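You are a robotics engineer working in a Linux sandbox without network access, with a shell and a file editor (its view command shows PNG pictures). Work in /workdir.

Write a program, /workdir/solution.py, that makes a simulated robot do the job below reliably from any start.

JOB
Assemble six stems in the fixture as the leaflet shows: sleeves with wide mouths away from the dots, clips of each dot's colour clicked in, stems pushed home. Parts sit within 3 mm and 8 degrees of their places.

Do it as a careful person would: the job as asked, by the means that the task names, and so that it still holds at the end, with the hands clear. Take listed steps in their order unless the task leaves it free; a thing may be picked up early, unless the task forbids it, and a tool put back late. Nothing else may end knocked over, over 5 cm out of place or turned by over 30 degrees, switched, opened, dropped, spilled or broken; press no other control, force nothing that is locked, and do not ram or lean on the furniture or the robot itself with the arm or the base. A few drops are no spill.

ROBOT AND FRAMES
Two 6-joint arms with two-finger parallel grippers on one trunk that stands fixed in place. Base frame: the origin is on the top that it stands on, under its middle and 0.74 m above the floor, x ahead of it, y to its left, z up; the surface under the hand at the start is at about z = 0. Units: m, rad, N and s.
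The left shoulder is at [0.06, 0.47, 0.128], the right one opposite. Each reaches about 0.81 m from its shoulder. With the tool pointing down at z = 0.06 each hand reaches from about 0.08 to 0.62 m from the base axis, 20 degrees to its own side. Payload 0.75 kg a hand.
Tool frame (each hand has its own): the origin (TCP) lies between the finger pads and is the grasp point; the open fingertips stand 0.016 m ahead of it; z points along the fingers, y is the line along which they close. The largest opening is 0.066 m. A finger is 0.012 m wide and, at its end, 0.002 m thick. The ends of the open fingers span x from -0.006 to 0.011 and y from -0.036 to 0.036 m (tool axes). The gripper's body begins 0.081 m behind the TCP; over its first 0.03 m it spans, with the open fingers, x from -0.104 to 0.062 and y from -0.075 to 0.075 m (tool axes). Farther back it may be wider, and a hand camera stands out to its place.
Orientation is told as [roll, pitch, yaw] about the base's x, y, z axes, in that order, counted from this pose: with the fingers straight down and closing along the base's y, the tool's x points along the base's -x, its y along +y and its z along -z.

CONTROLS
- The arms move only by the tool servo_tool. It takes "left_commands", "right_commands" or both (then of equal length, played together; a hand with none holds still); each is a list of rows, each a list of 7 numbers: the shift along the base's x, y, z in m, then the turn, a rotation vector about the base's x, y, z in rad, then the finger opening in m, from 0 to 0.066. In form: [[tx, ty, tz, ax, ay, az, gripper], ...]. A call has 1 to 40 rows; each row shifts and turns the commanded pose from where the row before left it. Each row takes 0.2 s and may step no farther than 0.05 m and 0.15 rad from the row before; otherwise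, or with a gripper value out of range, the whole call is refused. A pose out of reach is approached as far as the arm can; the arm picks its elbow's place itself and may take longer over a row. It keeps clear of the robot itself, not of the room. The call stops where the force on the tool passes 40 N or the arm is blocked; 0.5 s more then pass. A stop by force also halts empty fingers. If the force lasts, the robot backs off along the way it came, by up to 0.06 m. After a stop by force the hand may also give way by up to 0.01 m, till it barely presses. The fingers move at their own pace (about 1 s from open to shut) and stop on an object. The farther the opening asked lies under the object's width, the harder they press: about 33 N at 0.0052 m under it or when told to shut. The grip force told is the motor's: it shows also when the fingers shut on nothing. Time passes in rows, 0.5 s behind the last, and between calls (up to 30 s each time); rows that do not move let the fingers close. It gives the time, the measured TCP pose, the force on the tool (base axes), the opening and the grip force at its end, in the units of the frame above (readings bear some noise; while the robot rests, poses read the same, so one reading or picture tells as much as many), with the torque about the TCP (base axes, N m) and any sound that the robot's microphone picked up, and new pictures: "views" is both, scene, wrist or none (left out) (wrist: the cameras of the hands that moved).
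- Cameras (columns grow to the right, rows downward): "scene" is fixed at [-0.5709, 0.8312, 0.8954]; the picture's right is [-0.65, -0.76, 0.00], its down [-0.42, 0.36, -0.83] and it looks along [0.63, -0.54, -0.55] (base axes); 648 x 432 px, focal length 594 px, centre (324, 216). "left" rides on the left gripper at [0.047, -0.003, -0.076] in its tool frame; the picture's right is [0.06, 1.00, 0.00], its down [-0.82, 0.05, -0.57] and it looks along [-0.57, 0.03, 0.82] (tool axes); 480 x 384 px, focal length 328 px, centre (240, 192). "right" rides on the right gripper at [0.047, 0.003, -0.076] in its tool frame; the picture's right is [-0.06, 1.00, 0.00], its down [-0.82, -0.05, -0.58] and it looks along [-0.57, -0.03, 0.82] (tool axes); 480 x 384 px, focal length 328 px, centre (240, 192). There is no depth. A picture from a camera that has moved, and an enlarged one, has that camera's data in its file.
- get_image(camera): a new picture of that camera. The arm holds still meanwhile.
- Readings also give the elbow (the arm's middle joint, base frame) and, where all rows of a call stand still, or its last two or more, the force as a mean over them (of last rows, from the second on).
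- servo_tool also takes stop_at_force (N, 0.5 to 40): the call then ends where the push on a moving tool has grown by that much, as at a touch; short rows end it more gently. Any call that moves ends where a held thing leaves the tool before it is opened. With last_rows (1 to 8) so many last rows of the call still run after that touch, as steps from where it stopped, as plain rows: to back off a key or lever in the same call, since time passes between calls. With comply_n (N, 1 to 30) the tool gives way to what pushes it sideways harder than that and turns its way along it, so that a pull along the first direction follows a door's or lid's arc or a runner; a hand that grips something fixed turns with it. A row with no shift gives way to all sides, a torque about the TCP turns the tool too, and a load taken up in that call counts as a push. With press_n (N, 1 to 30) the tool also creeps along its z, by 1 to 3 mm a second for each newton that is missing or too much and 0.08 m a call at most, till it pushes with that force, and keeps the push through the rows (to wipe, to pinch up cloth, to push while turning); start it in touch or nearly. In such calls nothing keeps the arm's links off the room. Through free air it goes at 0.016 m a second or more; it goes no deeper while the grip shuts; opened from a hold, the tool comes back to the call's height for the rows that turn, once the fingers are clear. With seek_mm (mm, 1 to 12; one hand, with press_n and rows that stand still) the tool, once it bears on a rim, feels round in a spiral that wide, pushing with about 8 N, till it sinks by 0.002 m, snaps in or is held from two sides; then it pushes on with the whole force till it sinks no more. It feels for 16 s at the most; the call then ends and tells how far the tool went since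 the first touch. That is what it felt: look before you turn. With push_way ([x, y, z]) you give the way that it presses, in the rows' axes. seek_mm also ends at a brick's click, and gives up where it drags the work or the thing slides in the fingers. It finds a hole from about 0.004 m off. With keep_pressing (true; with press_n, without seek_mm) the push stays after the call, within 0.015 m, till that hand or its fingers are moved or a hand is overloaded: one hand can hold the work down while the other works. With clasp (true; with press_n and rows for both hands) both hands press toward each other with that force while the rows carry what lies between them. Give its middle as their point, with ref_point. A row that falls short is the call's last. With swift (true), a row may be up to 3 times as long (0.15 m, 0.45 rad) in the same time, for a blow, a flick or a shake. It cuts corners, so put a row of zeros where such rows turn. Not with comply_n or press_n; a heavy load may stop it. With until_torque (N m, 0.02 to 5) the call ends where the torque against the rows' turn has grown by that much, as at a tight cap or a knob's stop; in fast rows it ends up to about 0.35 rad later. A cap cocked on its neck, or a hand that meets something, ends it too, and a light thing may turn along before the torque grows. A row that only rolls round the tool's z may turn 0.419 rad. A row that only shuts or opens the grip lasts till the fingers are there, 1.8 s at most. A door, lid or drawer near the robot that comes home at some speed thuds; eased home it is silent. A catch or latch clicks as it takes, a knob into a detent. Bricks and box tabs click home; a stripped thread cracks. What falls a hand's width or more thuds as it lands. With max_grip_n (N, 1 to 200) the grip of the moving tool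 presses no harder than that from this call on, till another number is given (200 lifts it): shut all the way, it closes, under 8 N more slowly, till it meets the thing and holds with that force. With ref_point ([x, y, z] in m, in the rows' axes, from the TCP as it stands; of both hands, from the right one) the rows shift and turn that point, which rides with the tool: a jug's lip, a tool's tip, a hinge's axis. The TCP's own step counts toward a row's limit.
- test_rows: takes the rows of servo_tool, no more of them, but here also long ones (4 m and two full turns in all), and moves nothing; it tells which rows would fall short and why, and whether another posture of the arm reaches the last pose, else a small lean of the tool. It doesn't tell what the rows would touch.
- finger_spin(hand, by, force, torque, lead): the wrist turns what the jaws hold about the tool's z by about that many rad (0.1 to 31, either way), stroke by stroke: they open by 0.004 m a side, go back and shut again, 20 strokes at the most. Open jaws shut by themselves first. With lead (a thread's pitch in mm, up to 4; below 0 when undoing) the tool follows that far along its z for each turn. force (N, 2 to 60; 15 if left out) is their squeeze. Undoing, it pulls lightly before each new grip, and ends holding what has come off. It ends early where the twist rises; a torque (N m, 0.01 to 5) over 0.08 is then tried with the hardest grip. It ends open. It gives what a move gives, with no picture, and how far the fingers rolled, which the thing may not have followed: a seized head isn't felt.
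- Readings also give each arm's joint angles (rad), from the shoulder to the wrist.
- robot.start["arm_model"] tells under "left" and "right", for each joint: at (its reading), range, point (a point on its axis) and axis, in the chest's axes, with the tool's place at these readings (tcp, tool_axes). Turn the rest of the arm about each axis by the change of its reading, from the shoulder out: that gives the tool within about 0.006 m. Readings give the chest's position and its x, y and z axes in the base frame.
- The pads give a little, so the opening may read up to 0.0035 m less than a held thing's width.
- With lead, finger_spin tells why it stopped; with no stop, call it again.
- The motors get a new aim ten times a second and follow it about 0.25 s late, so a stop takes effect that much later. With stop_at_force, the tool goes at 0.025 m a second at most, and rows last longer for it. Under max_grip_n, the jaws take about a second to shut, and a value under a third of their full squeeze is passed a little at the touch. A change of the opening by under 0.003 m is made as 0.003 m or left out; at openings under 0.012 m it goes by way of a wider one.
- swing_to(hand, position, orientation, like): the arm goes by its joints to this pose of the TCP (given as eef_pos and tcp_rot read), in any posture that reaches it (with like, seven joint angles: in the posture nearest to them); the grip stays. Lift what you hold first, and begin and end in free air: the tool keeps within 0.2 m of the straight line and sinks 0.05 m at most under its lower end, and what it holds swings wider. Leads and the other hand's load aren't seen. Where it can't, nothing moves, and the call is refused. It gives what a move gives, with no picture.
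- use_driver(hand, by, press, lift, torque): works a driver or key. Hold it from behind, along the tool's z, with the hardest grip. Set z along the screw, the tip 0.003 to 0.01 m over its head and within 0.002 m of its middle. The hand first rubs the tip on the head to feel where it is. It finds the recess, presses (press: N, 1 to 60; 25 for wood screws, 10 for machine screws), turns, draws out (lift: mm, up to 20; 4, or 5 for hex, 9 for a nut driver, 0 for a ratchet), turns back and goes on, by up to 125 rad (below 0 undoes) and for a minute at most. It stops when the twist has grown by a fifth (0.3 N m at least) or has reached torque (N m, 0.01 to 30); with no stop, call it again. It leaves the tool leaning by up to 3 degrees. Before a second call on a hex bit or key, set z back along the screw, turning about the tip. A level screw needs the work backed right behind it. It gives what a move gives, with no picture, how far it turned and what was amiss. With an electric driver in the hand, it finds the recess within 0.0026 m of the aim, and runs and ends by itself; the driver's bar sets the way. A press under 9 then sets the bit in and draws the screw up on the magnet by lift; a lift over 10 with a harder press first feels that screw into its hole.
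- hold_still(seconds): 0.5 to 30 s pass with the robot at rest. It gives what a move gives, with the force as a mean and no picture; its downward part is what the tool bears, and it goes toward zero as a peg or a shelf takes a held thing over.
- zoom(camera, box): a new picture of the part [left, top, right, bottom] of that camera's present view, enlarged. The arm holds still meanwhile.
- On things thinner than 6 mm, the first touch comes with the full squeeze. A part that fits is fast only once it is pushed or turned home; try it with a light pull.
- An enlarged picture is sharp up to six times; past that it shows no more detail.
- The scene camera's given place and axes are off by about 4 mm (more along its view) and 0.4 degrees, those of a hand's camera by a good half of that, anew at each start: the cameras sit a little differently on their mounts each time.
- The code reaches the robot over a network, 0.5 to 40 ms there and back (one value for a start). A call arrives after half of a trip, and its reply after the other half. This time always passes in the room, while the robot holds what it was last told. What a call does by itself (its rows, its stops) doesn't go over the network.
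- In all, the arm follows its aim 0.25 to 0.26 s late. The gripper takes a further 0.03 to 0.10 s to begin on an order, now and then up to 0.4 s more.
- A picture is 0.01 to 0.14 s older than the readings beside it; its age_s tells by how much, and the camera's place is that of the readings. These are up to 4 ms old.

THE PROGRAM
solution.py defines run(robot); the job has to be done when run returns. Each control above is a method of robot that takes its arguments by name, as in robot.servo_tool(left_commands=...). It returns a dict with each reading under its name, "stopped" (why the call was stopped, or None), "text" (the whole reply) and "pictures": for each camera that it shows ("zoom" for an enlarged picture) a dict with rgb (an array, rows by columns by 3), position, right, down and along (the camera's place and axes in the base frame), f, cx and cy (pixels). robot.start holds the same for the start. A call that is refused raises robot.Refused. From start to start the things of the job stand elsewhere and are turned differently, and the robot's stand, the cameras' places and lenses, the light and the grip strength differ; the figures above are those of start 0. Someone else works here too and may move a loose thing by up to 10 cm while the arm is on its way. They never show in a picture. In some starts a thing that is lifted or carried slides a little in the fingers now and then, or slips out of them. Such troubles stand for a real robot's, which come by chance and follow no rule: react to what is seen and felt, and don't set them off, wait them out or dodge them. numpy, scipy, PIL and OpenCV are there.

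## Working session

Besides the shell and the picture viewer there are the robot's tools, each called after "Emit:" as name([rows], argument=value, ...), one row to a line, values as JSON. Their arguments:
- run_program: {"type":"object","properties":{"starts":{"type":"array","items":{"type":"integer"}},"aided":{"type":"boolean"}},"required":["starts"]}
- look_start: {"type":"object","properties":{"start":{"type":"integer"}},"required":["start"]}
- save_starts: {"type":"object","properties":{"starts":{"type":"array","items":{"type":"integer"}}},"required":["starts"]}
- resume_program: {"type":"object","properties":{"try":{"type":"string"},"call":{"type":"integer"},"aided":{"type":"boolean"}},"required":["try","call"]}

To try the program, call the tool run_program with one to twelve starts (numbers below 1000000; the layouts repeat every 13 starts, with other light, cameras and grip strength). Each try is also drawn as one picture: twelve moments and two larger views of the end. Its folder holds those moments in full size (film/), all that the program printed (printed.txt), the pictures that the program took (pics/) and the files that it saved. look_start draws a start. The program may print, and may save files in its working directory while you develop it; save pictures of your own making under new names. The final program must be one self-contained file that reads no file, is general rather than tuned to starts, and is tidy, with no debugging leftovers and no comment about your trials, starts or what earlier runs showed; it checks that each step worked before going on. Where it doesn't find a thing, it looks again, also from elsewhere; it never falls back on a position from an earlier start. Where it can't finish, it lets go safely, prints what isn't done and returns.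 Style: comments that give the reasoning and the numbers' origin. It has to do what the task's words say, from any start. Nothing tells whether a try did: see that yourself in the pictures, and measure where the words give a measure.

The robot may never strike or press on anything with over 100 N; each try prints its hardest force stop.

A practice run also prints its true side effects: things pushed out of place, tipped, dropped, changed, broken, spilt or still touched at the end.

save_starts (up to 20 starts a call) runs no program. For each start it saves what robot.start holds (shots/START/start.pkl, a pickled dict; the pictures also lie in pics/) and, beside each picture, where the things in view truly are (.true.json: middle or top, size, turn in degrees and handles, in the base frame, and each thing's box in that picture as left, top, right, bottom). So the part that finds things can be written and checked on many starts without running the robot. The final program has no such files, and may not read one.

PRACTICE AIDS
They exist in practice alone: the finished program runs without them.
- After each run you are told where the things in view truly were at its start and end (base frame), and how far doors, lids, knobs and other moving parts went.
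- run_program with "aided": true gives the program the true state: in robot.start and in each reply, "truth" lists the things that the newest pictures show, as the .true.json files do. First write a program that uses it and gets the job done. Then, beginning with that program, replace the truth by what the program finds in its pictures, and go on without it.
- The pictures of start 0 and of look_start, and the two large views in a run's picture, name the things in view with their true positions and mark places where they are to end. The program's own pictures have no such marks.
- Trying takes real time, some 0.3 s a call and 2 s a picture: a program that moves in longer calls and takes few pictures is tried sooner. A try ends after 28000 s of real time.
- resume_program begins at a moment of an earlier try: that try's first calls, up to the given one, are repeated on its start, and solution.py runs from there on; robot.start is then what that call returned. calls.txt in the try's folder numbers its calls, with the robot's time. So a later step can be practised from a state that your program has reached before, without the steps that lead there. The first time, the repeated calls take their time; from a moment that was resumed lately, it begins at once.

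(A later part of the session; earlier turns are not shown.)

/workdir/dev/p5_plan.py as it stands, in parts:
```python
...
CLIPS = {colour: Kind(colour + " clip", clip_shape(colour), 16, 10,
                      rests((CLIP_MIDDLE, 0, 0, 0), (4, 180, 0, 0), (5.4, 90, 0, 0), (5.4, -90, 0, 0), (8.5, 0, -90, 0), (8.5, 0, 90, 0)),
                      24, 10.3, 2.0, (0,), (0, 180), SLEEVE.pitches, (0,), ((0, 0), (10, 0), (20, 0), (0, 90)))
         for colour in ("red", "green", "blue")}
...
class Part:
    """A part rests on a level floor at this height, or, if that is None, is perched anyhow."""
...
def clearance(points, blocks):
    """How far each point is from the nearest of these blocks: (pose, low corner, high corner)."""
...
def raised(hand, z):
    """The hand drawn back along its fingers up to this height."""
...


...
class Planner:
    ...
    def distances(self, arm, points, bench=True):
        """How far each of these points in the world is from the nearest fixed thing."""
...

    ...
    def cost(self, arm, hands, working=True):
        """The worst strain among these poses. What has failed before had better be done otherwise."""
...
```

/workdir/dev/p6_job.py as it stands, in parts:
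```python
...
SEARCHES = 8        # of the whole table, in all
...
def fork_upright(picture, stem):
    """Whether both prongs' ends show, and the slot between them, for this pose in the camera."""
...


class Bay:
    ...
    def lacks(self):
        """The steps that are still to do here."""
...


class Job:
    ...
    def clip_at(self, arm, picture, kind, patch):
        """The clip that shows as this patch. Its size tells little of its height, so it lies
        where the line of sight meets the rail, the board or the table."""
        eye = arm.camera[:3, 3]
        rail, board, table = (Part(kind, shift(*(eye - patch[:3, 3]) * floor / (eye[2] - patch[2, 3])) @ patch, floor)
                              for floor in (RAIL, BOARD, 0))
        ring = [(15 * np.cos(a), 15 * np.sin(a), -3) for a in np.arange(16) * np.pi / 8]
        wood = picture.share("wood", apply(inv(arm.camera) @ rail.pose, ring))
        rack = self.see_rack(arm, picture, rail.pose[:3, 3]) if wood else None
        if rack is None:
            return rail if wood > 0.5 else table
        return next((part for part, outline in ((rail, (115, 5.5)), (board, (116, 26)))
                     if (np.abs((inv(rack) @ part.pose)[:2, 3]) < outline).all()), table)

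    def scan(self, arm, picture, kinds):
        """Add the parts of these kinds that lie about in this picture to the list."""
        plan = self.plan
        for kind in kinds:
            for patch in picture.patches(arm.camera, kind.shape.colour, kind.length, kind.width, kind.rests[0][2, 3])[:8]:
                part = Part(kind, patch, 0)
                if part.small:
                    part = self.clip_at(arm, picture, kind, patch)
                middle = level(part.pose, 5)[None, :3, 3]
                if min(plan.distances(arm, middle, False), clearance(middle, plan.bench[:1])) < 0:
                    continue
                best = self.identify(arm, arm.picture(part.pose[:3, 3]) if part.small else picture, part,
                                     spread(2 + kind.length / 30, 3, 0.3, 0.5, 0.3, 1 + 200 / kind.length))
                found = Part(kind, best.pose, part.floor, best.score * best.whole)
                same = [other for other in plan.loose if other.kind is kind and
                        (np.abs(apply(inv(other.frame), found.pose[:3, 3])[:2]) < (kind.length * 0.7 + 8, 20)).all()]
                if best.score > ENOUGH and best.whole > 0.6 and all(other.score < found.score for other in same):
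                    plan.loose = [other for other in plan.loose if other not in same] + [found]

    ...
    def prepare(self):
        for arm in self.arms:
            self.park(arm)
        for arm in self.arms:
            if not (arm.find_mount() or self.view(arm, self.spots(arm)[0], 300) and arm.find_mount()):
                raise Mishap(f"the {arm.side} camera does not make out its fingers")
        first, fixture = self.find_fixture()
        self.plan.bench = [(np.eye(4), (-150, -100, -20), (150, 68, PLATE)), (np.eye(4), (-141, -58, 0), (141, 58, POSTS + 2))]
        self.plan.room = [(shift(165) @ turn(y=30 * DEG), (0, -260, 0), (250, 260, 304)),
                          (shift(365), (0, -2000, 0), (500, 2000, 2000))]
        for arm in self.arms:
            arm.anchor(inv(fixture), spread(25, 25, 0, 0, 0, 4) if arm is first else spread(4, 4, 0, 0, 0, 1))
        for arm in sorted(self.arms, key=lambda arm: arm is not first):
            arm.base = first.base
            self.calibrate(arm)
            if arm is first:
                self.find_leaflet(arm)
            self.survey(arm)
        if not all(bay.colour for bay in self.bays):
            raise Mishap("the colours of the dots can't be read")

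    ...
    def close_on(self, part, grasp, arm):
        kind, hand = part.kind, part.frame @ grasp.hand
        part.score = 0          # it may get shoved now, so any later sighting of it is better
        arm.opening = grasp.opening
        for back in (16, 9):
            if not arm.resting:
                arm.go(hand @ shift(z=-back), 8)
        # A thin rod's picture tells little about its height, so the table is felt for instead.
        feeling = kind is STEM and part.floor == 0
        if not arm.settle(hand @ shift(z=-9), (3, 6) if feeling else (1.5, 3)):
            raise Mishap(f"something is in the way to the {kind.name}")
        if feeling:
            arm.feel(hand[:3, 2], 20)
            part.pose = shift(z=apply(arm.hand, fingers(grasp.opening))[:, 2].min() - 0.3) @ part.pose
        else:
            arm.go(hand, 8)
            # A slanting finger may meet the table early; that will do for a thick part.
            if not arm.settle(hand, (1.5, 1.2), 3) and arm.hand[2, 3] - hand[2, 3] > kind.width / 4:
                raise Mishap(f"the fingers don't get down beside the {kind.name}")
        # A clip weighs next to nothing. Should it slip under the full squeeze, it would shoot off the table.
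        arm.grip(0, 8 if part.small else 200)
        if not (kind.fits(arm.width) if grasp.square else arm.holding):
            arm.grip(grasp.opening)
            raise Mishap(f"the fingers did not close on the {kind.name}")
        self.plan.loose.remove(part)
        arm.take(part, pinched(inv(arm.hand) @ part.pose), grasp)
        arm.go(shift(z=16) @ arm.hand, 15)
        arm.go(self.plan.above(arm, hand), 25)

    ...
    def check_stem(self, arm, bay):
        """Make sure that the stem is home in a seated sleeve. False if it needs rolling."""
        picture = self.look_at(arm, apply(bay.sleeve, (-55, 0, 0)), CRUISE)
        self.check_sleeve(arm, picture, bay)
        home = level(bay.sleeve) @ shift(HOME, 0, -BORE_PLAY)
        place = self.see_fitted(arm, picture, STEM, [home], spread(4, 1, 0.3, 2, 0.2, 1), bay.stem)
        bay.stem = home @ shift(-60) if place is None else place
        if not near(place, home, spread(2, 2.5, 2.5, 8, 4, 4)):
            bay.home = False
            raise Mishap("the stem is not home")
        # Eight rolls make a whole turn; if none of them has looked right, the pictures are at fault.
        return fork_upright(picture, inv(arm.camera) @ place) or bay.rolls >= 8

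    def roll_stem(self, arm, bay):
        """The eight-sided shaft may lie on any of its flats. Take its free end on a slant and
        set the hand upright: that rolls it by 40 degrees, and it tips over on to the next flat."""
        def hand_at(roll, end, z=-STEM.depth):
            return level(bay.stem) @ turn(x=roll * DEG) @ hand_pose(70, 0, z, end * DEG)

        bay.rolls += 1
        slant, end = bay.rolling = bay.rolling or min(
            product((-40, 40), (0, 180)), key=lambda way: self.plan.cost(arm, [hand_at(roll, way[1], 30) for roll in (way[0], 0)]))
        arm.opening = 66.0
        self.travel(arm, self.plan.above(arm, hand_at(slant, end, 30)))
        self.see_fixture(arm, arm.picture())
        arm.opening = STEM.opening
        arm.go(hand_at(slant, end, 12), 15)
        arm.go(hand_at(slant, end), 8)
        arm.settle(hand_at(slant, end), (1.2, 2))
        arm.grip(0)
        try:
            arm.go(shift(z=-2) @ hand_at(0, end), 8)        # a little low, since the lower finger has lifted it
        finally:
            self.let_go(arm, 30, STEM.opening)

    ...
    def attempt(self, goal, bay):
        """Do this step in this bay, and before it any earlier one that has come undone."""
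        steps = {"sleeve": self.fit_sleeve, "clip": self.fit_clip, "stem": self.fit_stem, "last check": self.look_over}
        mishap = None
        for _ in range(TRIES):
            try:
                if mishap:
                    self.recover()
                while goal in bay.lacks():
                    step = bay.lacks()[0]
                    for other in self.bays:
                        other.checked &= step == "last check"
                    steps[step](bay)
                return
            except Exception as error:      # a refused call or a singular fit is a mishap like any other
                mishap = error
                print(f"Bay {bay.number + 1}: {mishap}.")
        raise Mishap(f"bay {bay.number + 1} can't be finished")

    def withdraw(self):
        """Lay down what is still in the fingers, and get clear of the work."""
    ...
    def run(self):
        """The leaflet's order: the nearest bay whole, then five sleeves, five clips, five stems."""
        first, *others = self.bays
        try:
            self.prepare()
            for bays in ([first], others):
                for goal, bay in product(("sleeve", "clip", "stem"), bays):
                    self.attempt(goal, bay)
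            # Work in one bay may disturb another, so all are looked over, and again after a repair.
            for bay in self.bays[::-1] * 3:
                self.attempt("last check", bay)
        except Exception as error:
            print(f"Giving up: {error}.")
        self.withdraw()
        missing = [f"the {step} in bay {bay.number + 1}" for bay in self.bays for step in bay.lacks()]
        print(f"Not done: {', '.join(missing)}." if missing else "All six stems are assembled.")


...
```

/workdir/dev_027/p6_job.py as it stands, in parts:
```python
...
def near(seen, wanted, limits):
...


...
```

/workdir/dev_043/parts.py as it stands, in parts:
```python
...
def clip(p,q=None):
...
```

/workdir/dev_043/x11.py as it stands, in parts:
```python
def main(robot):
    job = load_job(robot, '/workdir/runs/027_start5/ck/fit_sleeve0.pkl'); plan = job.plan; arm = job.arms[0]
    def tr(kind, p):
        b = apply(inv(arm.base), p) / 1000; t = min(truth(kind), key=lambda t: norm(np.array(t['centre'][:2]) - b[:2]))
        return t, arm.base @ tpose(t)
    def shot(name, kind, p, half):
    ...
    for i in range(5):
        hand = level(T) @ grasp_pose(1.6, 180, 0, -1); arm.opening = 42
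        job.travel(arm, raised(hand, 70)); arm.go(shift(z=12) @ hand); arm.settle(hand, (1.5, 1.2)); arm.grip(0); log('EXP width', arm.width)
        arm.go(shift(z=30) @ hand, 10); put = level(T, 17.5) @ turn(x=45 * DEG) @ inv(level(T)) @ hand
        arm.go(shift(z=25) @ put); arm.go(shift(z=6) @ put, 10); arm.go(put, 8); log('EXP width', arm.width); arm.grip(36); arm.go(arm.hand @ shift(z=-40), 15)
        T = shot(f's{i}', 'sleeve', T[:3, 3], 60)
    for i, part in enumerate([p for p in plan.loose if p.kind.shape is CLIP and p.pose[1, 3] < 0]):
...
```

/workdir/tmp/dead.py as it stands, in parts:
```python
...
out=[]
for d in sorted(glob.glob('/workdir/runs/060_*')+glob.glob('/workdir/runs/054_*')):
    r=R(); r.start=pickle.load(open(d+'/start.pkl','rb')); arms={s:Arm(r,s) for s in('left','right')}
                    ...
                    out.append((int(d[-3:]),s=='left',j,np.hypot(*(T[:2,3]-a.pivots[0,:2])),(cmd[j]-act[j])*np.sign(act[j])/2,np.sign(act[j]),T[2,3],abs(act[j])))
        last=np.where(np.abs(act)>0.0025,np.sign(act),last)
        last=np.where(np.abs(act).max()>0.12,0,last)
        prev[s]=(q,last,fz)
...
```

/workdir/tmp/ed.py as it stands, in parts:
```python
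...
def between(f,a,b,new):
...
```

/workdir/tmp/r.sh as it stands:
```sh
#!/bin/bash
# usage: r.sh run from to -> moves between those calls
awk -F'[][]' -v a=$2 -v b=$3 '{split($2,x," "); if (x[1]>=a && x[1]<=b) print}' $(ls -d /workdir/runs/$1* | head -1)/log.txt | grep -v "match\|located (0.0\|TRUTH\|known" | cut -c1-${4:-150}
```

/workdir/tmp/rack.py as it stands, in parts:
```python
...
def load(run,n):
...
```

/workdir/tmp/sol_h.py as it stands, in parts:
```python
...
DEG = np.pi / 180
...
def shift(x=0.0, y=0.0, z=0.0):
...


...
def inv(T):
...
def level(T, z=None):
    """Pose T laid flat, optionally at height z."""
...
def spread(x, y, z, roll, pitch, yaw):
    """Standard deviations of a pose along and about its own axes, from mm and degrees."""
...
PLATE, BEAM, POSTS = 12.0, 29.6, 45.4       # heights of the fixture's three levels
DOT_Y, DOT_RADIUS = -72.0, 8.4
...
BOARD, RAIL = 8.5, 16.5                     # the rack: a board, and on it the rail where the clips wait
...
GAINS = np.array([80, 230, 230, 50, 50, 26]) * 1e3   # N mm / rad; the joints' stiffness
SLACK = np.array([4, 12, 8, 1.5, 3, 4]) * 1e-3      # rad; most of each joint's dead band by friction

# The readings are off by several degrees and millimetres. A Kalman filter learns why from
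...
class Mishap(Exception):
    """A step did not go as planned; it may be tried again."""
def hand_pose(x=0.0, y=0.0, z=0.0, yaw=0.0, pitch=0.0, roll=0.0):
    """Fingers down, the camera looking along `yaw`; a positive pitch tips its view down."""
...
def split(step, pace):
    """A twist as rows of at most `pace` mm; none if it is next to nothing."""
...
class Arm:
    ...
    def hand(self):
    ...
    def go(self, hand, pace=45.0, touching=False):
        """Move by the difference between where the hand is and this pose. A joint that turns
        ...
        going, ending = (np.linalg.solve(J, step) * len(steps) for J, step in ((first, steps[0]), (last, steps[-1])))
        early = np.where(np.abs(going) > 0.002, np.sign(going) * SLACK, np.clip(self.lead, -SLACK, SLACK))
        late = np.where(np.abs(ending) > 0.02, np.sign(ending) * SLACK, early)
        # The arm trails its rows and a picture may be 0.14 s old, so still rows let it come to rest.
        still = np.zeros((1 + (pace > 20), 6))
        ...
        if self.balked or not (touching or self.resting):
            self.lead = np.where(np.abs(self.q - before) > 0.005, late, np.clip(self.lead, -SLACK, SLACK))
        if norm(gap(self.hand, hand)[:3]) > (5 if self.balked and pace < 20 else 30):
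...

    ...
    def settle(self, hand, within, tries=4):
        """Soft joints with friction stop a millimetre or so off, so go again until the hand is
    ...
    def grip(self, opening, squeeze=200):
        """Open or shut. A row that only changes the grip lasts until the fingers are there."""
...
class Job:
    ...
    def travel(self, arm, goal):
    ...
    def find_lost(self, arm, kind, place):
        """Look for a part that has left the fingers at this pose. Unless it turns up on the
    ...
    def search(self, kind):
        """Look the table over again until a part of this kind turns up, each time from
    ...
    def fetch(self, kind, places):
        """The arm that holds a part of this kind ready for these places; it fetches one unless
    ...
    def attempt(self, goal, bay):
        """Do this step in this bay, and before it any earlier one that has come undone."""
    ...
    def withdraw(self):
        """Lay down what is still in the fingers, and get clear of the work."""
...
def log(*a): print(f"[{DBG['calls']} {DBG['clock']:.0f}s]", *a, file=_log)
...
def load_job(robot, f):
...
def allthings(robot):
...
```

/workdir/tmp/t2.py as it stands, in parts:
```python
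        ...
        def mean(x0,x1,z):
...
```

```bash
cd /workdir; sed -i 's/last=np.where(np.abs(act)>0.0025,np.sign(act),last)/last=np.where(np.abs(act)>0.0025,np.sign(act),0)/; s/>0.12,0,last/>0.2,0,last/' tmp/dead.py; sed -i "s#glob.glob('/workdir/runs/054_\*')#glob.glob('/workdir/runs/054_*')+glob.glob('/workdir/runs/049_*')+glob.glob('/workdir/runs/045_*')#" tmp/dead.py; python3 tmp/dead.py; python3 - <<'E'
import numpy as np
o=np.load('/workdir/tmp/dead.npy')
for j in (0,1,2):
  for left in (0,1):
    m=o[(o[:,2]==j)&(o[:,1]==left)&(o[:,4]>0)]
    A=np.c_[np.ones(len(m)),m[:,3]/500,m[:,7]*100]; c=np.linalg.lstsq(A,m[:,4]*1e3,rcond=None)[0]; r=m[:,4]*1e3-A@c
    per=[r[m[:,0]==s].mean() for s in np.unique(m[:,0]) if (m[:,0]==s).sum()>5]
    print(j,left,len(m),c.round(2),'sd',r.std().round(2),'per start sd',np.std(per).round(2) if per else None)
E
```

```text
joint 0 SLACK 4.0 123 [(180, 25, 2.6, 3.8, 5.2), (260, 35, 2.5, 3.5, 4.8), (340, 13, 2.7, 3.7, 4.7), (420, 12, 3.1, 4.3, 5.1), (500, 27, 2.3, 3.9, 4.8), (580, 11, 3.0, 4.4, 5.4)]
joint 1 SLACK 12.0 307 [(180, 60, 5.6, 8.6, 10.7), (260, 60, 6.8, 8.1, 10.6), (340, 31, 8.6, 9.7, 11.6), (420, 18, 10.4, 12.3, 14.6), (500, 84, 11.4, 13.5, 16.1), (580, 32, 0.6, 13.7, 15.7)]
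joint 2 SLACK 8.0 802 [(180, 15, 4.9, 6.1, 7.4), (260, 40, 5.0, 6.2, 7.3), (340, 26, 3.3, 5.7, 7.5), (420, 82, 1.9, 6.2, 8.0), (500, 405, 0.4, 5.5, 9.0), (580, 232, -1.2, 4.7, 8.8)]
joint 3 SLACK 1.5 953 [(180, 105, -2.0, 0.3, 2.2), (260, 165, -2.5, -0.2, 2.2), (340, 107, -2.5, 0.1, 2.5), (420, 105, -2.1, -0.0, 1.8), (500, 299, -1.5, 0.4, 1.9), (580, 170, -1.8, 0.4, 2.5)]
joint 4 SLACK 3.0 1561 [(180, 66, -1.8, 0.7, 3.4), (260, 108, -2.0, 0.4, 3.3), (340, 101, -2.0, 0.5, 3.2), (420, 163, -3.1, -0.2, 2.8), (500, 756, -3.5, -0.6, 2.9), (580, 358, -4.4, -1.4, 3.1)]
joint 5 SLACK 4.0 995 [(180, 133, -1.1, 2.8, 4.9), (260, 220, -2.0, 2.5, 4.9), (340, 118, -1.6, 2.7, 5.0), (420, 110, 0.1, 2.8, 5.2), (500, 255, 1.1, 3.4, 5.5), (580, 143, 1.6, 4.0, 5.4)]
0 0 121 [ 4.05  0.97 -1.56] sd 1.09 per start sd 0.29
0 1 70 [1.55 0.28 3.05] sd 3.32 per start sd 0.69
1 0 301 [ 4.13  8.48 -0.05] sd 2.4 per start sd 0.99
1 1 89 [ 3.85  8.78 -0.3 ] sd 1.39 per start sd 0.53
2 0 701 [ 6.25  0.32 -0.35] sd 3.04 per start sd 0.93
2 1 419 [ 8.28  0.01 -0.32] sd 2.37 per start sd 0.99
```

```bash
cd /workdir; for a in "221 645 654" "222 549 558" "224 540 549" "225 383 392" "225 530 539"; do set -- $a; echo "== $1"; tmp/r.sh 060_start$1 $2 $3 140 | grep -E "go |held|located|MISHAP|lean" | cut -c1-140 | sed 's/^\[[0-9]* [0-9]*s\]//' | tail -11; grep -A1 "^\[$3 .*MISHAP" runs/060_start$1/log.txt | grep -oE "\('(red|gre|blu)cli[^)]*\)" | tr '\n' ' '; echo; done
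```

```text
== 221
   go (119.9,-0.8,61.4|-0.3,-31.2,88.7) off [ 0.1 -1.5 -2. ]
   go (119.9,-0.8,59.5|-0.2,-31.4,88.7) off [-0.2 -0.8 -1.7]
   go (119.9,-0.8,60.4|-0.2,-31.8,88.7) off [ 0.8 -0.7 -2.5]
   go (119.9,-0.8,57.9|0.1,-31.9,88.7) off [ 0.6 -0.6 -0.1]
   go (119.9,-0.8,60.4|-0.1,-32.1,88.7) off [1.  0.7 3.8]
   go (119.9,-0.8,53.9|0.2,-32.0,88.7) off [0.5 1.1 4.9]
   go (120.2,-7.4,70.3|0.2,-33.6,88.2) off [-2.4  1.7 -4.1]
   located (120.1,-0.7,42.8|0.1,-0.6,-90.2) score 0.70 hand (117.5,-5.8,65.9|0.5,-33.4,88.1)
   located (120.1,0.2,56.5|0.6,7.0,-92.6) score 0.72 hand (117.5,-6.0,65.7|0.5,-33.4,88.1)
 MISHAP the clip has not clicked in
('redcli', [245, -2, 55], -91.0, 0) ('blucli', [292, -1, 55], -90.0, 0) ('grecli', [340, -2, 55], -90.0, 0) ('blucli', [389, -1, 55], -91.0, 0) 
== 222
   go (120.0,-1.7,57.6|-1.4,28.7,-91.5) off [-1.1  0.4 -1.1]
   go (120.0,-1.7,56.5|-1.1,28.8,-91.5) off [-1.5 -0.6  0.1]
   go (120.0,-1.7,56.6|-1.1,28.6,-91.5) off [ 1.  -0.   0.8]
   go (120.0,-1.7,57.4|-1.2,28.6,-91.5) off [-0.  -1.1  0. ]
   go (120.0,-1.7,57.4|-1.4,28.5,-91.5) off [3.1 1.  0.6]
   go (120.0,-1.7,50.1|-1.4,28.4,-91.5) off [2.9 0.4 5. ]
   go (123.4,-6.9,68.7|-1.1,29.8,-92.5) off [-3.3 -1.5 -7. ]
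   located (119.8,-0.2,42.4|2.8,0.6,-91.2) score 0.60 hand (120.5,-8.1,61.5|-2.3,29.4,-93.1)
   located (115.5,-3.6,55.6|10.9,0.8,-94.0) score 0.66 hand (120.8,-8.1,61.5|-2.3,29.4,-93.1)
 MISHAP the clip has not clicked in
('redcli', [480, -2, 57], -92.0, 17) ('blucli', [389, -2, 55], -90.0, 0) ('grecli', [341, -2, 55], -90.0, 0) ('blucli', [293, -1, 55], -90.0, 0) 
== 224
   lean [-0. -0. -4.] (75.5,2.4,63.7|-1.6,29.9,-92.2)
   lean [-0. -0. -4.] (76.3,2.0,62.7|-1.6,29.6,-92.0)
   lean [-0. -0. -4.] (77.2,1.9,62.4|-1.3,29.6,-92.0)
   lean [-0. -0. -4.] (77.1,2.0,62.3|-1.3,29.5,-92.0)
   lean [-0. -0. -4.] (77.2,2.1,62.2|-1.3,29.4,-92.0)
   lean [-0. -0. -4.] (76.8,2.2,62.1|-1.5,29.3,-91.9)
   lean [-0. -0. -4.] (77.2,2.1,62.0|-1.4,29.3,-91.9)
   go (77.2,2.1,87.0|-1.4,29.3,-91.9) off [ 1.2 -0.6 -5.7]
   located NONE score 0.37 hand (79.1,1.0,83.1|-1.5,28.4,-92.2)
   located (75.4,-3.1,55.6|-1.3,-3.7,-90.0) score 0.73 hand (78.7,1.1,82.9|-1.5,28.4,-92.2)
 MISHAP the clip has not clicked in
('redcli', [245, -2, 55], -90.0, 0) ('blucli', [293, -1, 55], -92.0, 0) ('grecli', [341, 0, 55], -89.0, 0) ('blucli', [389, -1, 55], -91.0, 0) ('grecli', [440, -1, 57], -88.0, 20) 
== 225
   go (-23.6,-4.4,72.1|-1.1,9.6,89.6) off [ 1.2 -0.5 -2. ]
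   go (-23.6,-4.4,65.1|-1.1,9.6,89.6) off [ 0.2 -2.  -5.5]
   held (1.3,-0.0,1.7|0.0,8.3,180.0) -> (1.8,0.3,1.1|0.2,6.7,178.9)
   located (-23.4,0.1,43.1|1.2,-1.4,-90.2) score 0.56 hand (-23.3,-6.6,59.5|-1.0,10.0,89.6)
   go (-23.4,-4.9,61.7|-0.7,9.3,90.8) off [-0.7 -1.6 -0.9]
   go (-23.4,-4.9,60.7|-0.8,9.3,90.8) off [-0.5  0.5  0. ]
   go (-23.4,-4.9,54.2|-0.8,9.2,90.8) off [0.6 2.7 3.1]
   go (-22.6,1.7,73.0|-1.1,8.0,90.8) off [2.7 3.6 9. ]
   located (-23.3,0.0,43.0|0.3,-1.4,-90.2) score 0.56 hand (-20.0,5.4,82.1|-1.7,6.9,90.5)
   located (-22.2,0.3,56.3|0.4,8.1,-99.1) score 0.66 hand (-20.1,5.3,82.2|-1.7,6.9,90.5)
 MISHAP the clip has not clicked in
('redcli', [183, -178, 20], -93.0, 0) ('blucli', [179, -254, 20], -93.0, 0) ('grecli', [175, -329, 20], -93.0, 0) ('blucli', [243, -2, 55], -90.0, 0) 
== 225
   held (0.8,0.0,1.9|0.0,-15.3,-180.0) -> (0.5,0.3,1.7|-0.8,-15.4,-179.0)
   located (119.9,0.1,42.6|0.6,-0.4,-90.3) score 0.56 hand (119.9,-3.7,62.4|-0.8,-14.9,89.9)
   go (120.1,-3.3,60.3|-0.7,-15.0,89.1) off [ 0.2 -0.7  1.7]
   go (120.1,-3.3,59.3|-0.7,-15.1,89.1) off [ 0.1 -0.9 -2.3]
   go (120.1,-3.3,57.0|-0.5,-15.4,89.1) off [ 0.1 -0.9  0. ]
   go (120.1,-3.3,57.0|-0.5,-15.4,89.1) off [ 0.  -0.7  0.2]
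   go (120.1,-3.3,52.8|-0.3,-15.6,89.1) off [1.1 1.1 4. ]
   go (123.7,-4.3,73.2|-1.3,-16.4,89.2) off [ 1.2 -0.4 -2.5]
   located (120.0,0.2,42.6|0.9,-0.4,-90.3) score 0.62 hand (124.8,-4.8,70.7|-1.1,-16.4,89.1)
   located (120.9,-0.2,56.1|-0.5,4.5,-97.3) score 0.65 hand (124.8,-4.9,70.6|-1.1,-16.4,89.1)
 MISHAP the clip has not clicked in
('redcli', [436, 1, 58], -95.0, 10) ('blucli', [338, -2, 55], -91.0, 0) ('grecli', [386, -2, 55], -91.0, 0) ('blucli', [243, -2, 55], -90.0, 0) 
```

```bash
cd /workdir; python3 - <<'E'
import glob,re
for f in sorted(glob.glob('runs/0[3-6]*/log.txt')):
    L=open(f).read().split('\n'); t0=None
    for i,l in enumerate(L):
        m=re.match(r'\[(\d+) (\d+)s\]',l)
        if not m: continue
        if re.search(r"\[0. 0. 0.\] g0 \{'max_grip_n",l): t0=int(m[2]); 
        if 'left the tool' in l:
            nx=[x for x in L[i:i+3] if 'MISHAP' in x]
            print(f[5:-8], int(m[2])-t0 if t0 else None, re.search(r'-> (\[.*?\])',l)[1], nx[0].split('MISHAP')[1][:30] if nx else '')
E
grep -l "no .* clip is to be found" runs/*/printed.txt
```

```text
030_start5 None [ 437.2 -129.3  104.1]  the right arm was stopped
033_start8 None [431.8   1.8  73.2]  the right arm was stopped
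034_start1 None [342.2  10.7 102.9]  the green clip has slipped ou
042_start107 None [120.7 239.6 101.3]  the stem has slipped out
043_start120 None [ 558.6 -281.3   46.9]  the sleeve has slipped out
043_start123 None [139.4 114.   50. ]  the sleeve has slipped out
045_start126 None [394.5  59.8 100.4]  the stem has slipped out
045_start129 None [ 308.3 -365.3   43.7]  the right arm was stopped
045_start133 None [ 135.  -232.5  110. ]  the red clip has slipped out
054_start160 12 [188.8  43.8 106.1]  the stem has slipped out
054_start160 2 [   9.4 -257.7   30.8]  the sleeve has slipped out
054_start160 1 [ -13.6 -263.6   37.3]  the sleeve has slipped out
060_start221 3 [ 438.8 -424.4  106.7]  the sleeve has slipped out
060_start222 2 [ 240.7 -300.1   57.2]  the blue clip has slipped out
060_start229 7 [250.1 -41.5  99.9]  the blue clip has slipped out
060_start229 9 [290.3  28.2 105.3]  the green clip has slipped ou
runs/045_start133/printed.txt
runs/060_start229/printed.txt
```

```bash
cd /workdir; cp -r dev tmp/dev_060; cat dev/p1_geom.py; cat tmp/ed.py; cat dev/mk.sh; cat dev/x22.py
```

```text
"""Assembles six stems in their fixture: a sleeve into each cradle, a clip of the dot's colour
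into the sleeve's pocket, and a stem through both.

The arms are soft, and their readings are off by more than the parts' play, so the hand cameras
guide all of it. Edge models of the things are matched to the pictures, and a Kalman filter turns
each match into a better idea of where the hand is. Every step is checked, by sight, by the width
of the grip or by ear, and is done again if it has failed."""

from collections import namedtuple
from contextlib import suppress
from itertools import product

import cv2
import numpy as np
from scipy.linalg import block_diag
from scipy.spatial.transform import Rotation

# ----------------------------------------------------------------------------- poses
# Lengths are in mm throughout; only the calls to the robot use metres. A pose is a
# 4 x 4 matrix, a twist is [shift in mm, rotation vector in rad].

DEG = np.pi / 180
DOWN = np.diag([-1.0, 1.0, -1.0])       # the tool's axes at roll = pitch = yaw = 0


def pose(R=None, p=(0, 0, 0)):
    T = np.eye(4)
    T[:3, 3] = p
    if R is not None:
        T[:3, :3] = R
    return T


def shift(x=0.0, y=0.0, z=0.0):
    return pose(None, (x, y, z))


def turn(x=0.0, y=0.0, z=0.0):
    return pose(cv2.Rodrigues(np.array([x, y, z], float))[0])


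def inv(T):
    return pose(T[:3, :3].T, -T[:3, :3].T @ T[:3, 3])


def apply(T, points):
    return np.asarray(points, float) @ T[:3, :3].T + T[:3, 3]


def rotvec(T):
    return Rotation.from_matrix(T[:3, :3]).as_rotvec()


def twist(T):
    return np.r_[T[:3, 3], rotvec(T)]


def untwist(d):
    return shift(*d[:3]) @ turn(*d[3:])


def gap(A, B):
    """The twist in the base's axes that takes pose A to pose B."""
    return np.r_[B[:3, 3] - A[:3, 3], rotvec(B @ inv(A))]


def nudge(T, d):
    """Pose T moved by a twist in the base's axes."""
    return pose(turn(*d[3:])[:3, :3] @ T[:3, :3], T[:3, 3] + d[:3])


def heading(T):
    return np.arctan2(T[1, 0], T[0, 0])


def level(T, z=None):
    """Pose T laid flat, optionally at height z."""
    return shift(T[0, 3], T[1, 3], T[2, 3] if z is None else z) @ turn(z=heading(T))


def spread(x, y, z, roll, pitch, yaw):
    """Standard deviations of a pose along and about its own axes, from mm and degrees."""
    return np.array([x, y, z, roll * DEG, pitch * DEG, yaw * DEG])


def near(seen, wanted, limits):
    return seen is not None and bool((np.abs(twist(inv(wanted) @ seen)) < limits).all())


def norm(v):
    return float(np.linalg.norm(v))


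def axes_pose(axes, p):
    U, _, V = np.linalg.svd(np.array(axes, float).T)    # the readings are rounded
    return pose(U @ V, p)


# ----------------------------------------------------------------------------- shapes

class Shape:
    """A rigid thing as the edges that show in a picture and the solids that hide them."""

    def __init__(self, colour=None, solid=0.0):
        self.colour = colour
        self.core = np.outer(np.linspace(-solid, solid, 30 if solid else 0), (1, 0, 0))     # points inside it
        self.faces = []                     # flat sides: the normal, and points with their shades
        self.marks = np.zeros((0, 6))       # points on sharp edges, with their tangents
        self.boxes = np.zeros((0, 2, 3))
        self.tubes = []                     # round bodies about x: x0, r0, x1, r1, points

    def line(self, a, b, count):
        a, b = np.array(a, float), np.array(b, float)
        points = a + np.outer((np.arange(count) + 0.5) / count, b - a)
        self._add(points, np.tile((b - a) / norm(b - a), (count, 1)))

    def chain(self, corners, counts):
        for i, count in enumerate(counts):
            self.line(corners[i], corners[(i + 1) % len(corners)], count)

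    def arc(self, centre, u, v, radius, count, start=-180, end=180):
        a = (start + (end - start) * (np.arange(count)[:, None] + 0.5) / count) * DEG
        self._add(centre + radius * (np.cos(a) * u + np.sin(a) * v), np.cos(a) * v - np.sin(a) * u)

    def ring(self, x, radius, count, half=180):
        """A circle about x, or the part of it within `half` degrees of the top."""
        self.arc(np.array([x, 0, 0]), np.array([0, 0, 1]), np.array([0, 1, 0]), radius, count, -half, half)

    def box(self, a, b):
        self.boxes = np.vstack([self.boxes, [[np.minimum(a, b), np.maximum(a, b)]]])

    def tube(self, x0, r0, x1, r1, count):
        self.tubes.append((x0, r0, x1, r1, count))

    def face(self, normal, *grids):
        """Each grid is lists of x, y and z, and the logarithm of its brightness there."""
        self.faces.append((np.array(normal), np.array([(*p, shade) for *axes, shade in grids for p in product(*axes)])))

    def _add(self, points, tangents):
        self.marks = np.vstack([self.marks, np.hstack([points, tangents])])

    def all_edges(self, eye):
        """The sharp edges and the outlines of the round bodies as seen from the eye."""
        rows = [self.marks]
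        for x0, r0, x1, r1, count in self.tubes:
            slope = (r1 - r0) / (x1 - x0)
            cosine = (r0 + slope * (eye[0] - x0)) / np.hypot(eye[1], eye[2])
            t = (np.arange(count)[:, None] + 0.5) / max(count, 1)
            for side in (-1, 1):
                a = np.arctan2(eye[2], eye[1]) + side * np.arccos(np.clip(cosine, -1, 1))
                along = np.array([1, slope * np.cos(a), slope * np.sin(a)])
                first = np.array([x0, r0 * np.cos(a), r0 * np.sin(a)])
                rows.append(np.hstack([first + t * (x1 - x0) * along, np.tile(along / norm(along), (count, 1))]))
        return np.vstack(rows)

    def edges(self, eye):
        rows = self.all_edges(eye)
        return rows[~self.hides(rows[:, :3], eye)]

    def hides(self, points, eye, margin=-0.3):
        """Which points a solid hides from the eye. Solids are grown by the margin: shrunk a
        little so as not to hide their own edges, grown to keep clear of another thing's."""
        way = eye - points
        way[np.abs(way) < 1e-6] = 1e-6
        hidden = np.zeros(len(points), bool)
        if len(self.boxes):
            a = (self.boxes[:, 0] - margin - points[:, None]) / way[:, None]
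            b = (self.boxes[:, 1] + margin - points[:, None]) / way[:, None]
            enters, leaves = np.minimum(a, b).max(2), np.maximum(a, b).min(2)
            hidden = ((leaves > enters) & (leaves > 0)).any(1)
        for x0, r0, x1, r1, _ in self.tubes:
            a = (min(x0, x1) - margin - points[:, 0]) / way[:, 0]
            b = (max(x0, x1) + margin - points[:, 0]) / way[:, 0]
            enters, leaves = np.maximum(np.minimum(a, b), 0), np.maximum(a, b)
            closest = -(points[:, 1:] * way[:, 1:]).sum(1) / (way[:, 1:] ** 2).sum(1)
            across = points[:, 1:] + np.clip(closest, enters, leaves)[:, None] * way[:, 1:]
            hidden |= (leaves > enters) & (np.hypot(*across.T) < min(r0, r1) + margin)
        return hidden

def sub(f,a,b):
    f='/workdir/dev/'+{1:'p1_geom',2:'p2_vision',3:'p3_shapes',4:'p4_arm',5:'p5_plan',6:'p6_job'}.get(f,f)+'.py'
    s=open(f).read(); assert s.count(a)==1,(f,a,s.count(a)); open(f,'w').write(s.replace(a,b))
def between(f,a,b,new):
    f='/workdir/dev/'+{1:'p1_geom',2:'p2_vision',3:'p3_shapes',4:'p4_arm',5:'p5_plan',6:'p6_job'}.get(f,f)+'.py'
    s=open(f).read(); assert s.count(a)==1,(f,a,s.count(a)); i=s.index(a); j=s.index(b,i) if b else len(s); open(f,'w').write(s[:i]+new+s[j:])
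#!/bin/bash
cd /workdir; cat dev/p1_geom.py dev/p2_vision.py dev/p3_shapes.py dev/p4_arm.py dev/p5_plan.py dev/p6_job.py $(for f in "$@"; do echo dev/$f.py; done) > solution.py; python3 -m py_compile solution.py
def main(robot):
    job = Job(robot)
    job.prepare()
    a = job.arms[0]
    def choose(self, kind):
        part = min((p for p in self.plan.loose if p.kind is SLEEVE and p.pose[1, 3] < -100 and p.pose[0, 3] > -390), key=lambda p: (not p.handled, p.pose[0, 3]))
        grasp, arm = self.plan.useful_grasp(part, self.holds[kind.name], 8)
        if arm is None:
            grasp, arm = self.plan.grasp(part, dict.fromkeys(self.arms, lug_grasps(part)))
        if arm is None:
            grasp, arm = self.plan.grasp(part, dict.fromkeys(self.arms, makeshifts(kind)))
        log(' CHOSE', fmt(part.pose), arm and (round(grasp.cost, 1), fmh(grasp.hand), grasp.square))
        return arm and (part, grasp, arm)
    Job.choose = choose
    sl = lambda: [t[1:] for t in allthings(robot) if t[0] == 'gresle' and (t[1][0] < 60 or t[1][2] > 20)]
    wrap(Job, 'close_on', after=lambda r, j, p, g, arm: log('TRUTH lifted', arm.width, sl(), 'believed', fmt(inv(arm.base) @ arm.hand @ arm.held)))
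    wrap(Job, 'put_down', after=lambda r, j, *b: log('TRUTH put', [t[1:] for t in allthings(robot) if t[0] == 'gresle']))
    job.attempt('sleeve', job.bays[5])
    job.withdraw()
```

```bash
cd /workdir; python3 - <<'E'
import sys; sys.path.insert(0,'/workdir/tmp'); from ed import *
# dead bands shrink with the arm's lever
sub(4,'''SLACK = np.array([4, 12, 8, 1.5, 3, 4]) * 1e-3      # rad; most of each joint's dead band by friction
''','''SLACK = np.array([4, 12, 8, 1.5, 3, 4]) * 1e-3      # rad; most of each joint's dead band, the arm stretched out
''')
between(4,"        early = np.where(np.abs(going) > 0.002","        # The arm trails its rows",
'''        # Friction grows with the weight's lever: 220 mm from the shoulder it is two thirds of that at 470 mm.
        slack = SLACK * min(1, 1 / 3 + abs(last[2, 1]) / 700)
        early = np.where(np.abs(going) > 0.002, np.sign(going) * slack, np.clip(self.lead, -slack, slack))
        late = np.where(np.abs(ending) > 0.02, np.sign(ending) * slack, early)
''')
sub(4,"> 0.005, late, np.clip(self.lead, -SLACK, SLACK))","> 0.005, late, np.clip(self.lead, -slack, slack))")
sub(6,'''            # A slanting finger may meet the table early; that will do for a thick part.
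            if not arm.settle(hand, (1.5, 1.2), 3) and arm.hand[2, 3] - hand[2, 3] > kind.width / 4:
''','''            arm.settle(hand, (1.5, 1.2))
            # A slanting finger may meet the table early; that will do for a thick part.
            if arm.hand[2, 3] - hand[2, 3] > kind.width / 4:
''')
between(6,"        if not near(place, home, spread(2, 2.5, 2.5, 8, 4, 4)):","    def roll_stem",
'''        # Eight rolls make a whole turn; if none of them has looked right, the pictures are at fault.
        upright = fork_upright(picture, inv(arm.camera) @ bay.stem) or bay.rolls >= 8
        # Rolled, the collar's corner may catch 5 mm short of home.
        if not near(place, home, spread(2 if upright else 7, 2.5, 2.5, 8, 4, 4)):
            bay.home = False
            raise Mishap("the stem is not home")
        return upright

''')
sub(6,'''                print(f"Bay {bay.number + 1}: {mishap}.")
''','''                print(f"Bay {bay.number + 1}: {mishap}.")
                if self.searches > SEARCHES:
                    break
''')
sub(6,'''        missing = [f"the {step} in bay {bay.number + 1}" for bay in self.bays for step in bay.lacks()]
        print(f"Not done: {', '.join(missing)}." if missing else "All six stems are assembled.")
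''','''        missing = [f"bay {bay.number + 1} ({', '.join(bay.lacks())})" for bay in self.bays if bay.lacks()]
        print(f"Not done: {', '.join(missing)}." if missing else "All six stems are assembled.")
''')
# clips on the fixture's plate
sub(6,'''where the line of sight meets the rail, the board or the table."""''','''where the line of sight meets the rail, the board, the fixture's plate or the table."""''')
sub(6,'''        rail, board, table = (Part(kind, shift(*(eye - patch[:3, 3]) * floor / (eye[2] - patch[2, 3])) @ patch, floor)
                              for floor in (RAIL, BOARD, 0))
''','''        rail, board, plate, table = (Part(kind, shift(*(eye - patch[:3, 3]) * floor / (eye[2] - patch[2, 3])) @ patch, floor)
                                     for floor in (RAIL, BOARD, PLATE, 0))
        if clearance(level(plate.pose, 0)[None, :3, 3], self.plan.bench[:1]) < 0:
            return plate
''')
sub(6,'''                if min(plan.distances(arm, middle, False), clearance(middle, plan.bench[:1])) < 0:
                    continue
''','''                # All that can lie flat on the fixture is a clip beside the cradles, and a dot is none.
                dots = [(shift(bay.x, DOT_Y), (-7, -7, 0), (7, 7, PLATE)) for bay in self.bays if bay.colour == kind.shape.colour]
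                barred = plan.bench[1:2] + dots if part.floor == PLATE else plan.bench[:1]
                if min(plan.distances(arm, middle, False), clearance(middle, barred)) < 0:
                    continue
''')
sub(6,"(150, 68, PLATE)), (np.eye(4)","(150, 68, PLATE - 0.5)), (np.eye(4)")
E
grep -n "part.floor\|\.floor" dev/p6_job.py dev/p5_plan.py | cut -c1-170
```

```text
dev/p6_job.py:168:        blockers = self.blockers(arm, part.pose[0, 3]) + [(FIXTURE, np.eye(4))] if part.floor is None else []
dev/p6_job.py:169:        rests = part.kind.rests[:1] if part.floor == RAIL else part.kind.rests
dev/p6_job.py:212:                barred = plan.bench[1:2] + dots if part.floor == PLATE else plan.bench[:1]
dev/p6_job.py:217:                found = Part(kind, best.pose, part.floor, best.score * best.whole)
dev/p6_job.py:293:            urgency = 200 * (part.floor is None) + 100 * (not part.upright) + 50 * part.handled + 30 * (abs(part.pose[1, 3]) < 170)
dev/p6_job.py:308:        tilts = (0.3, 0.5, 0.3) if part.floor is not None else (0.3, 8, 8) if part.small else (2, 8, 4)
dev/p6_job.py:313:                habit = 2 if part.floor is None else 1.05
dev/p6_job.py:337:        feeling = kind is STEM and part.floor == 0
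dev/p6_job.py:671:            if part.floor and not part.score and not arm.load:      # it may have fallen off the rail
dev/p5_plan.py:57:        self.kind, self.floor, self.score = kind, floor, score
dev/p5_plan.py:63:        self.ground = level(place @ inv(self.rest), self.floor)
dev/p5_plan.py:64:        self.pose = place if self.floor is None else self.ground @ self.rest
dev/p5_plan.py:67:        if self.floor is None and not self.small and place[2, 2] > np.cos(35 * DEG):
dev/p5_plan.py:259:            if part.floor is None or (tips[:, 2].min() > part.floor - 1 and clearance(tips, self.neighbours(part)).min() > 1.8):
dev/p5_plan.py:269:        return self.grasp(part, dict.fromkeys(self.arms, rightings(part) if part.floor is not None else []), limit + 3)
```

```bash
cd /workdir; python3 - <<'E'
import sys; sys.path.insert(0,'/workdir/tmp'); from ed import *
sub(6,'''                dots = [(shift(bay.x, DOT_Y), (-7, -7, 0), (7, 7, PLATE)) for bay in self.bays if bay.colour == kind.shape.colour]
''','''                dots = [(shift(bay.x, DOT_Y), (-10, -10, 0), (10, 10, PLATE)) for bay in self.bays if bay.colour in (None, kind.shape.colour)]
''')
E
grep CHECKPOINT runs/060_start220/log.txt | tr '\n' ' ' | sed 's/\[[^]]*\] CHECKPOINT//g'; cat > dev/x23.py <<'E'
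def main(robot):
    job = load_job(robot, '/workdir/runs/060_start220/ck/clip1.pkl')
    job.plan.bench[0] = (np.eye(4), (-150, -100, -20), (150, 68, PLATE - 0.5))
    drops = [(-96, -84, 30, 20), (-10, -74, 40, 70), (50, -90, 50, -30), (100, -68, 25, 0), (-50, -88, 60, 45)]
    for bay, (x, y, z, yaw) in zip(job.bays[1:], drops):
        kind = CLIPS[bay.colour]
        arm = job.fetch(kind, [shift(z=z) @ bay.pocket for z in (2, 22)])
        hand = min((hand_pose(x, y, z, (yaw + e) * DEG) for e in (0, 180)), key=lambda h: job.plan.cost(arm, [h]))
        job.travel(arm, raised(hand, 90)); arm.go(hand, 15); arm.grip(30); arm.go(raised(hand, 90))
        arm.load = None
        log('TRUTH dropped', [t for t in allthings(robot) if 'cli' in t[0]])
        others = [p for p in job.plan.loose if p.kind is kind]
        job.plan.loose = [p for p in job.plan.loose if p.kind is not kind]
        job.find_lost(arm, kind, shift(x + 30, y - 20, 90))
        job.attempt('clip', bay)
        job.plan.loose += others
    job.withdraw()
    log('FINAL', allthings(robot))
E
dev/mk.sh hooks x23
```

```text
 sleeve0 66  clip0 91  stem0 129  sleeve1 178  sleeve2 202  sleeve3 229  sleeve4 257  sleeve5 282  clip1 324  clip2 358  clip3 410  clip4 440  clip5 491  stem1 542  stem2 590  stem3 639  stem4 686  stem5 733  check5 804  check4 806  check3 809  check2 812  check1 815  check0 818 
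```

Emit:
resume_program(try="060_start220", call=324, aided=true)

```text
start 220: the program crashed; ended at 1001 s after 284 calls; force stops 0; side effects: none; picture: runs/061_start220/film.png
truly, at the start (base frame, m): large grey sleeve middle [0.16, 0.09, 0.013], turned 22.0 degrees; thick orange stem middle [0.232, 0.296, 0.006], turned -92.0 degrees; large grey sleeve middle [0.21, -0.442, 0.013], turned -69.0 degrees; thick orange stem middle [0.286, 0.333, 0.006], turned -87.0 degrees; large grey sleeve middle [0.442, -0.167, 0.013], turned 39.0 degrees; thick orange stem middle [0.131, 0.272, 0.006], turned -109.0 degrees; large grey sleeve middle [0.382, -0.389, 0.013], turned 80.0 degrees; thick orange stem middle [0.342, 0.347, 0.006], turned -94.0 degrees; large grey sleeve middle [0.515, -0.35, 0.013], turned 2.0 degrees; thick orange stem middle [0.419, 0.236, 0.006], turned -90.0 degrees; large grey sleeve middle [0.479, -0.439, 0.013], turned -148.0 degrees; thick orange stem middle [0.55, 0.423, 0.006], turned -7.0 degrees; clip board middle [0.146, -0.231, 0.008], turned -73.0 degrees; leaflet middle [0.628, -0.051, 0.133], turned -94.0 degrees
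truly, at the end (base frame, m): large grey sleeve middle [0.245, 0.001, 0.043], turned -90.0 degrees; thick orange stem middle [0.245, -0.031, 0.04], turned -90.0 degrees; large grey sleeve middle [0.484, 0.001, 0.043], turned -90.0 degrees; thick orange stem middle [0.286, 0.333, 0.006], turned -87.0 degrees; large grey sleeve middle [0.294, 0.002, 0.043], turned -90.0 degrees; thick orange stem middle [0.131, 0.272, 0.006], turned -109.0 degrees; large grey sleeve middle [0.438, 0.002, 0.043], turned -90.0 degrees; thick orange stem middle [0.342, 0.347, 0.006], turned -94.0 degrees; large grey sleeve middle [0.341, 0.001, 0.043], turned -90.0 degrees; thick orange stem middle [0.419, 0.236, 0.006], turned -90.0 degrees; large grey sleeve middle [0.389, 0.002, 0.043], turned -90.0 degrees; thick orange stem middle [0.55, 0.423, 0.006], turned -7.0 degrees; green clip middle [0.424, -0.07, 0.016], turned 0.0 degrees; blue clip middle [0.294, -0.001, 0.055], turned -91.0 degrees; green clip middle [0.341, -0.002, 0.055], turned -90.0 degrees; leaflet middle [0.628, -0.051, 0.133], turned -94.0 degrees
Bay 3: something is in the way to the green clip.
Bay 3: something is in the way to the green clip.
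Bay 5: no green clip is to be found.
Traceback (most recent call last):
  File "solution.py", line 2150, in run
    try: main(Spy(robot))
         ~~~~^^^^^^^^^^^^
  File "solution.py", line 2167, in main
    job.attempt('clip', bay)
    ~~~~~~~~~~~^^^^^^^^^^^^^
  File "solution.py", line 2115, in g
    r = f(*a, **k)
  File "solution.py", line 1978, in attempt
    raise Mishap(f"bay {bay.number + 1} can't be finished")
<run_path>.Mishap: bay 5 can't be finished
```

```bash
cd /workdir; grep -E "TRUTH dropped|CHOSE|MISHAP|STEP" runs/061_start220/log.txt | cut -c1-260 | head -40
```

```text
[324 0s]  CHOSE ('blue clip', '(-218.5,-250.9,20.0|0.0,0.0,-73.6)', 'right', 2.0, '(0.7,0.0,-1.3|0.0,-8.0,0.0)', 'square')
[340 558s] TRUTH dropped [('blucli', [141, -213, 20], -73.0, 0), ('grecli', [163, -285, 20], -73.0, 0), ('blucli', [268, -82, 16], 13.0, 0), ('grecli', [174, -322, 20], -73.0, 0)]
[343 560s] STEP clip 1 real 162s
[343 560s]  CHOSE ('blue clip', '(-97.6,-82.9,15.5|0.0,0.0,14.4)', 'right', 15.2, '(0.0,-0.6,1.6|-20.0,0.0,180.0)', 'SHUNT')
[362 590s]  CHOSE ('blue clip', '(-57.6,-141.9,3.5|0.0,0.0,12.3)', 'right', 0.0, '(0.0,0.0,-2.0|0.0,0.0,0.0)', 'square')
[398 638s]  CHOSE ('green clip', '(-196.4,-319.7,20.0|0.0,0.0,-73.9)', 'right', 3.7, '(2.3,-0.0,0.3|0.0,28.0,180.0)', 'SHUNT')
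[418 668s]  CHOSE ('green clip', '(-130.1,-285.3,3.5|0.0,0.0,-72.9)', 'right', 1.1, '(0.0,0.0,-2.0|0.0,0.0,0.0)', 'square')
[434 697s] TRUTH dropped [('redcli', [245, -2, 55], -89.0, 0), ('blucli', [294, -1, 55], -91.0, 0), ('grecli', [354, -73, 16], 63.0, 0), ('redcli', [129, -176, 20], -73.0, 0)]
[438 701s] STEP clip 2 real 230s
[438 701s]  CHOSE ('green clip', '(-12.7,-91.0,54.5|105.9,-88.0,161.1)', 'right', 0.0, '(0.0,0.0,-2.0|0.0,0.0,0.0)', 'SHUNT')
[444 728s]  CHOSE ('green clip', '(-11.0,-75.3,15.0|-0.1,-1.1,62.5)', 'right', 0.0, '(0.0,0.0,-2.0|0.0,0.0,0.0)', 'square')
[450 752s] MISHAP something is in the way to the green clip
[452 753s]  CHOSE ('green clip', '(-11.1,-74.7,15.0|1.8,-3.4,62.5)', 'right', 0.9, '(-0.7,0.0,-1.3|0.0,8.0,0.0)', 'square')
[458 764s] MISHAP something is in the way to the green clip
[460 765s]  CHOSE ('green clip', '(-11.2,-74.7,15.1|2.0,-2.1,62.0)', 'right', 1.9, '(0.0,0.0,-2.0|0.0,0.0,180.0)', 'square')
[495 816s]  CHOSE ('blue clip', '(-229.1,-214.0,20.0|0.0,0.0,-73.3)', 'right', 4.2, '(-0.7,0.0,-1.3|0.0,-8.0,180.0)', 'square')
[510 838s] TRUTH dropped [('blucli', [407, -80, 16], 146.0, 0), ('blucli', [294, -1, 55], -91.0, 0), ('grecli', [341, -2, 55], -90.0, 0), ('redcli', [129, -176, 20], -73.0, 0)]
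[513 842s] STEP clip 3 real 314s
[513 842s]  CHOSE ('blue clip', '(42.0,-81.5,15.5|0.0,0.0,146.2)', 'right', 8.6, '(0.5,0.2,1.3|-10.3,-14.8,2.7)', 'SHUNT')
[515 848s]  CHOSE ('blue clip', '(41.3,-81.1,15.5|0.0,0.0,-33.1)', 'right', 8.6, '(-0.5,-0.2,1.3|10.3,14.8,2.7)', 'SHUNT')
[517 855s]  CHOSE ('blue clip', '(42.4,-81.9,15.5|0.0,0.0,146.3)', 'right', 8.6, '(0.5,0.2,1.3|-10.3,-14.8,2.7)', 'SHUNT')
[519 862s]  CHOSE ('blue clip', '(41.4,-81.4,15.5|0.0,0.0,-34.5)', 'right', 8.6, '(-0.5,-0.2,1.3|10.3,14.8,2.7)', 'SHUNT')
[521 869s]  CHOSE ('blue clip', '(42.2,-82.2,15.5|0.0,0.0,146.7)', 'right', 8.6, '(0.5,0.2,1.3|-10.3,-14.8,2.7)', 'SHUNT')
[540 899s]  CHOSE ('blue clip', '(53.5,-136.7,3.5|0.0,0.0,146.4)', 'right', 0.0, '(-0.7,0.0,-1.3|0.0,8.0,0.0)', 'square')
[573 941s]  CHOSE ('green clip', '(-207.7,-286.8,20.0|0.0,0.0,-73.5)', 'right', 1.2, '(1.3,-0.0,-0.7|0.0,15.0,180.0)', 'SHUNT')
[591 968s]  CHOSE ('green clip', '(-136.7,-265.6,3.5|0.0,0.0,-73.4)', 'right', 1.7, '(-2.5,0.0,0.5|0.0,30.0,0.0)', 'square')
[608 1001s] TRUTH dropped [('blucli', [389, -1, 55], -89.0, 0), ('grecli', [424, -70, 16], 0.0, 180), ('blucli', [294, -1, 55], -91.0, 0), ('grecli', [341, -2, 55], -90.0, 0)]
[608 1001s] MISHAP the right arm finds no free way
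[608 1001s] MISHAP the right arm finds no free way
[608 1001s] STEP clip 4 real 380s
[608 1001s]  CHOSE None
[608 1001s] MISHAP the right arm finds no free way
[608 1001s] MISHAP the right arm finds no free way
[608 1001s] MISHAP the right arm finds no free way
[608 1001s] MISHAP the right arm finds no free way
[608 1001s] MISHAP the right arm finds no free way
[608 1001s] MISHAP the right arm finds no free way
[608 1001s] MISHAP the right arm finds no free way
[608 1001s] MISHAP the right arm finds no free way
[608 1001s] MISHAP the right arm finds no free way
```

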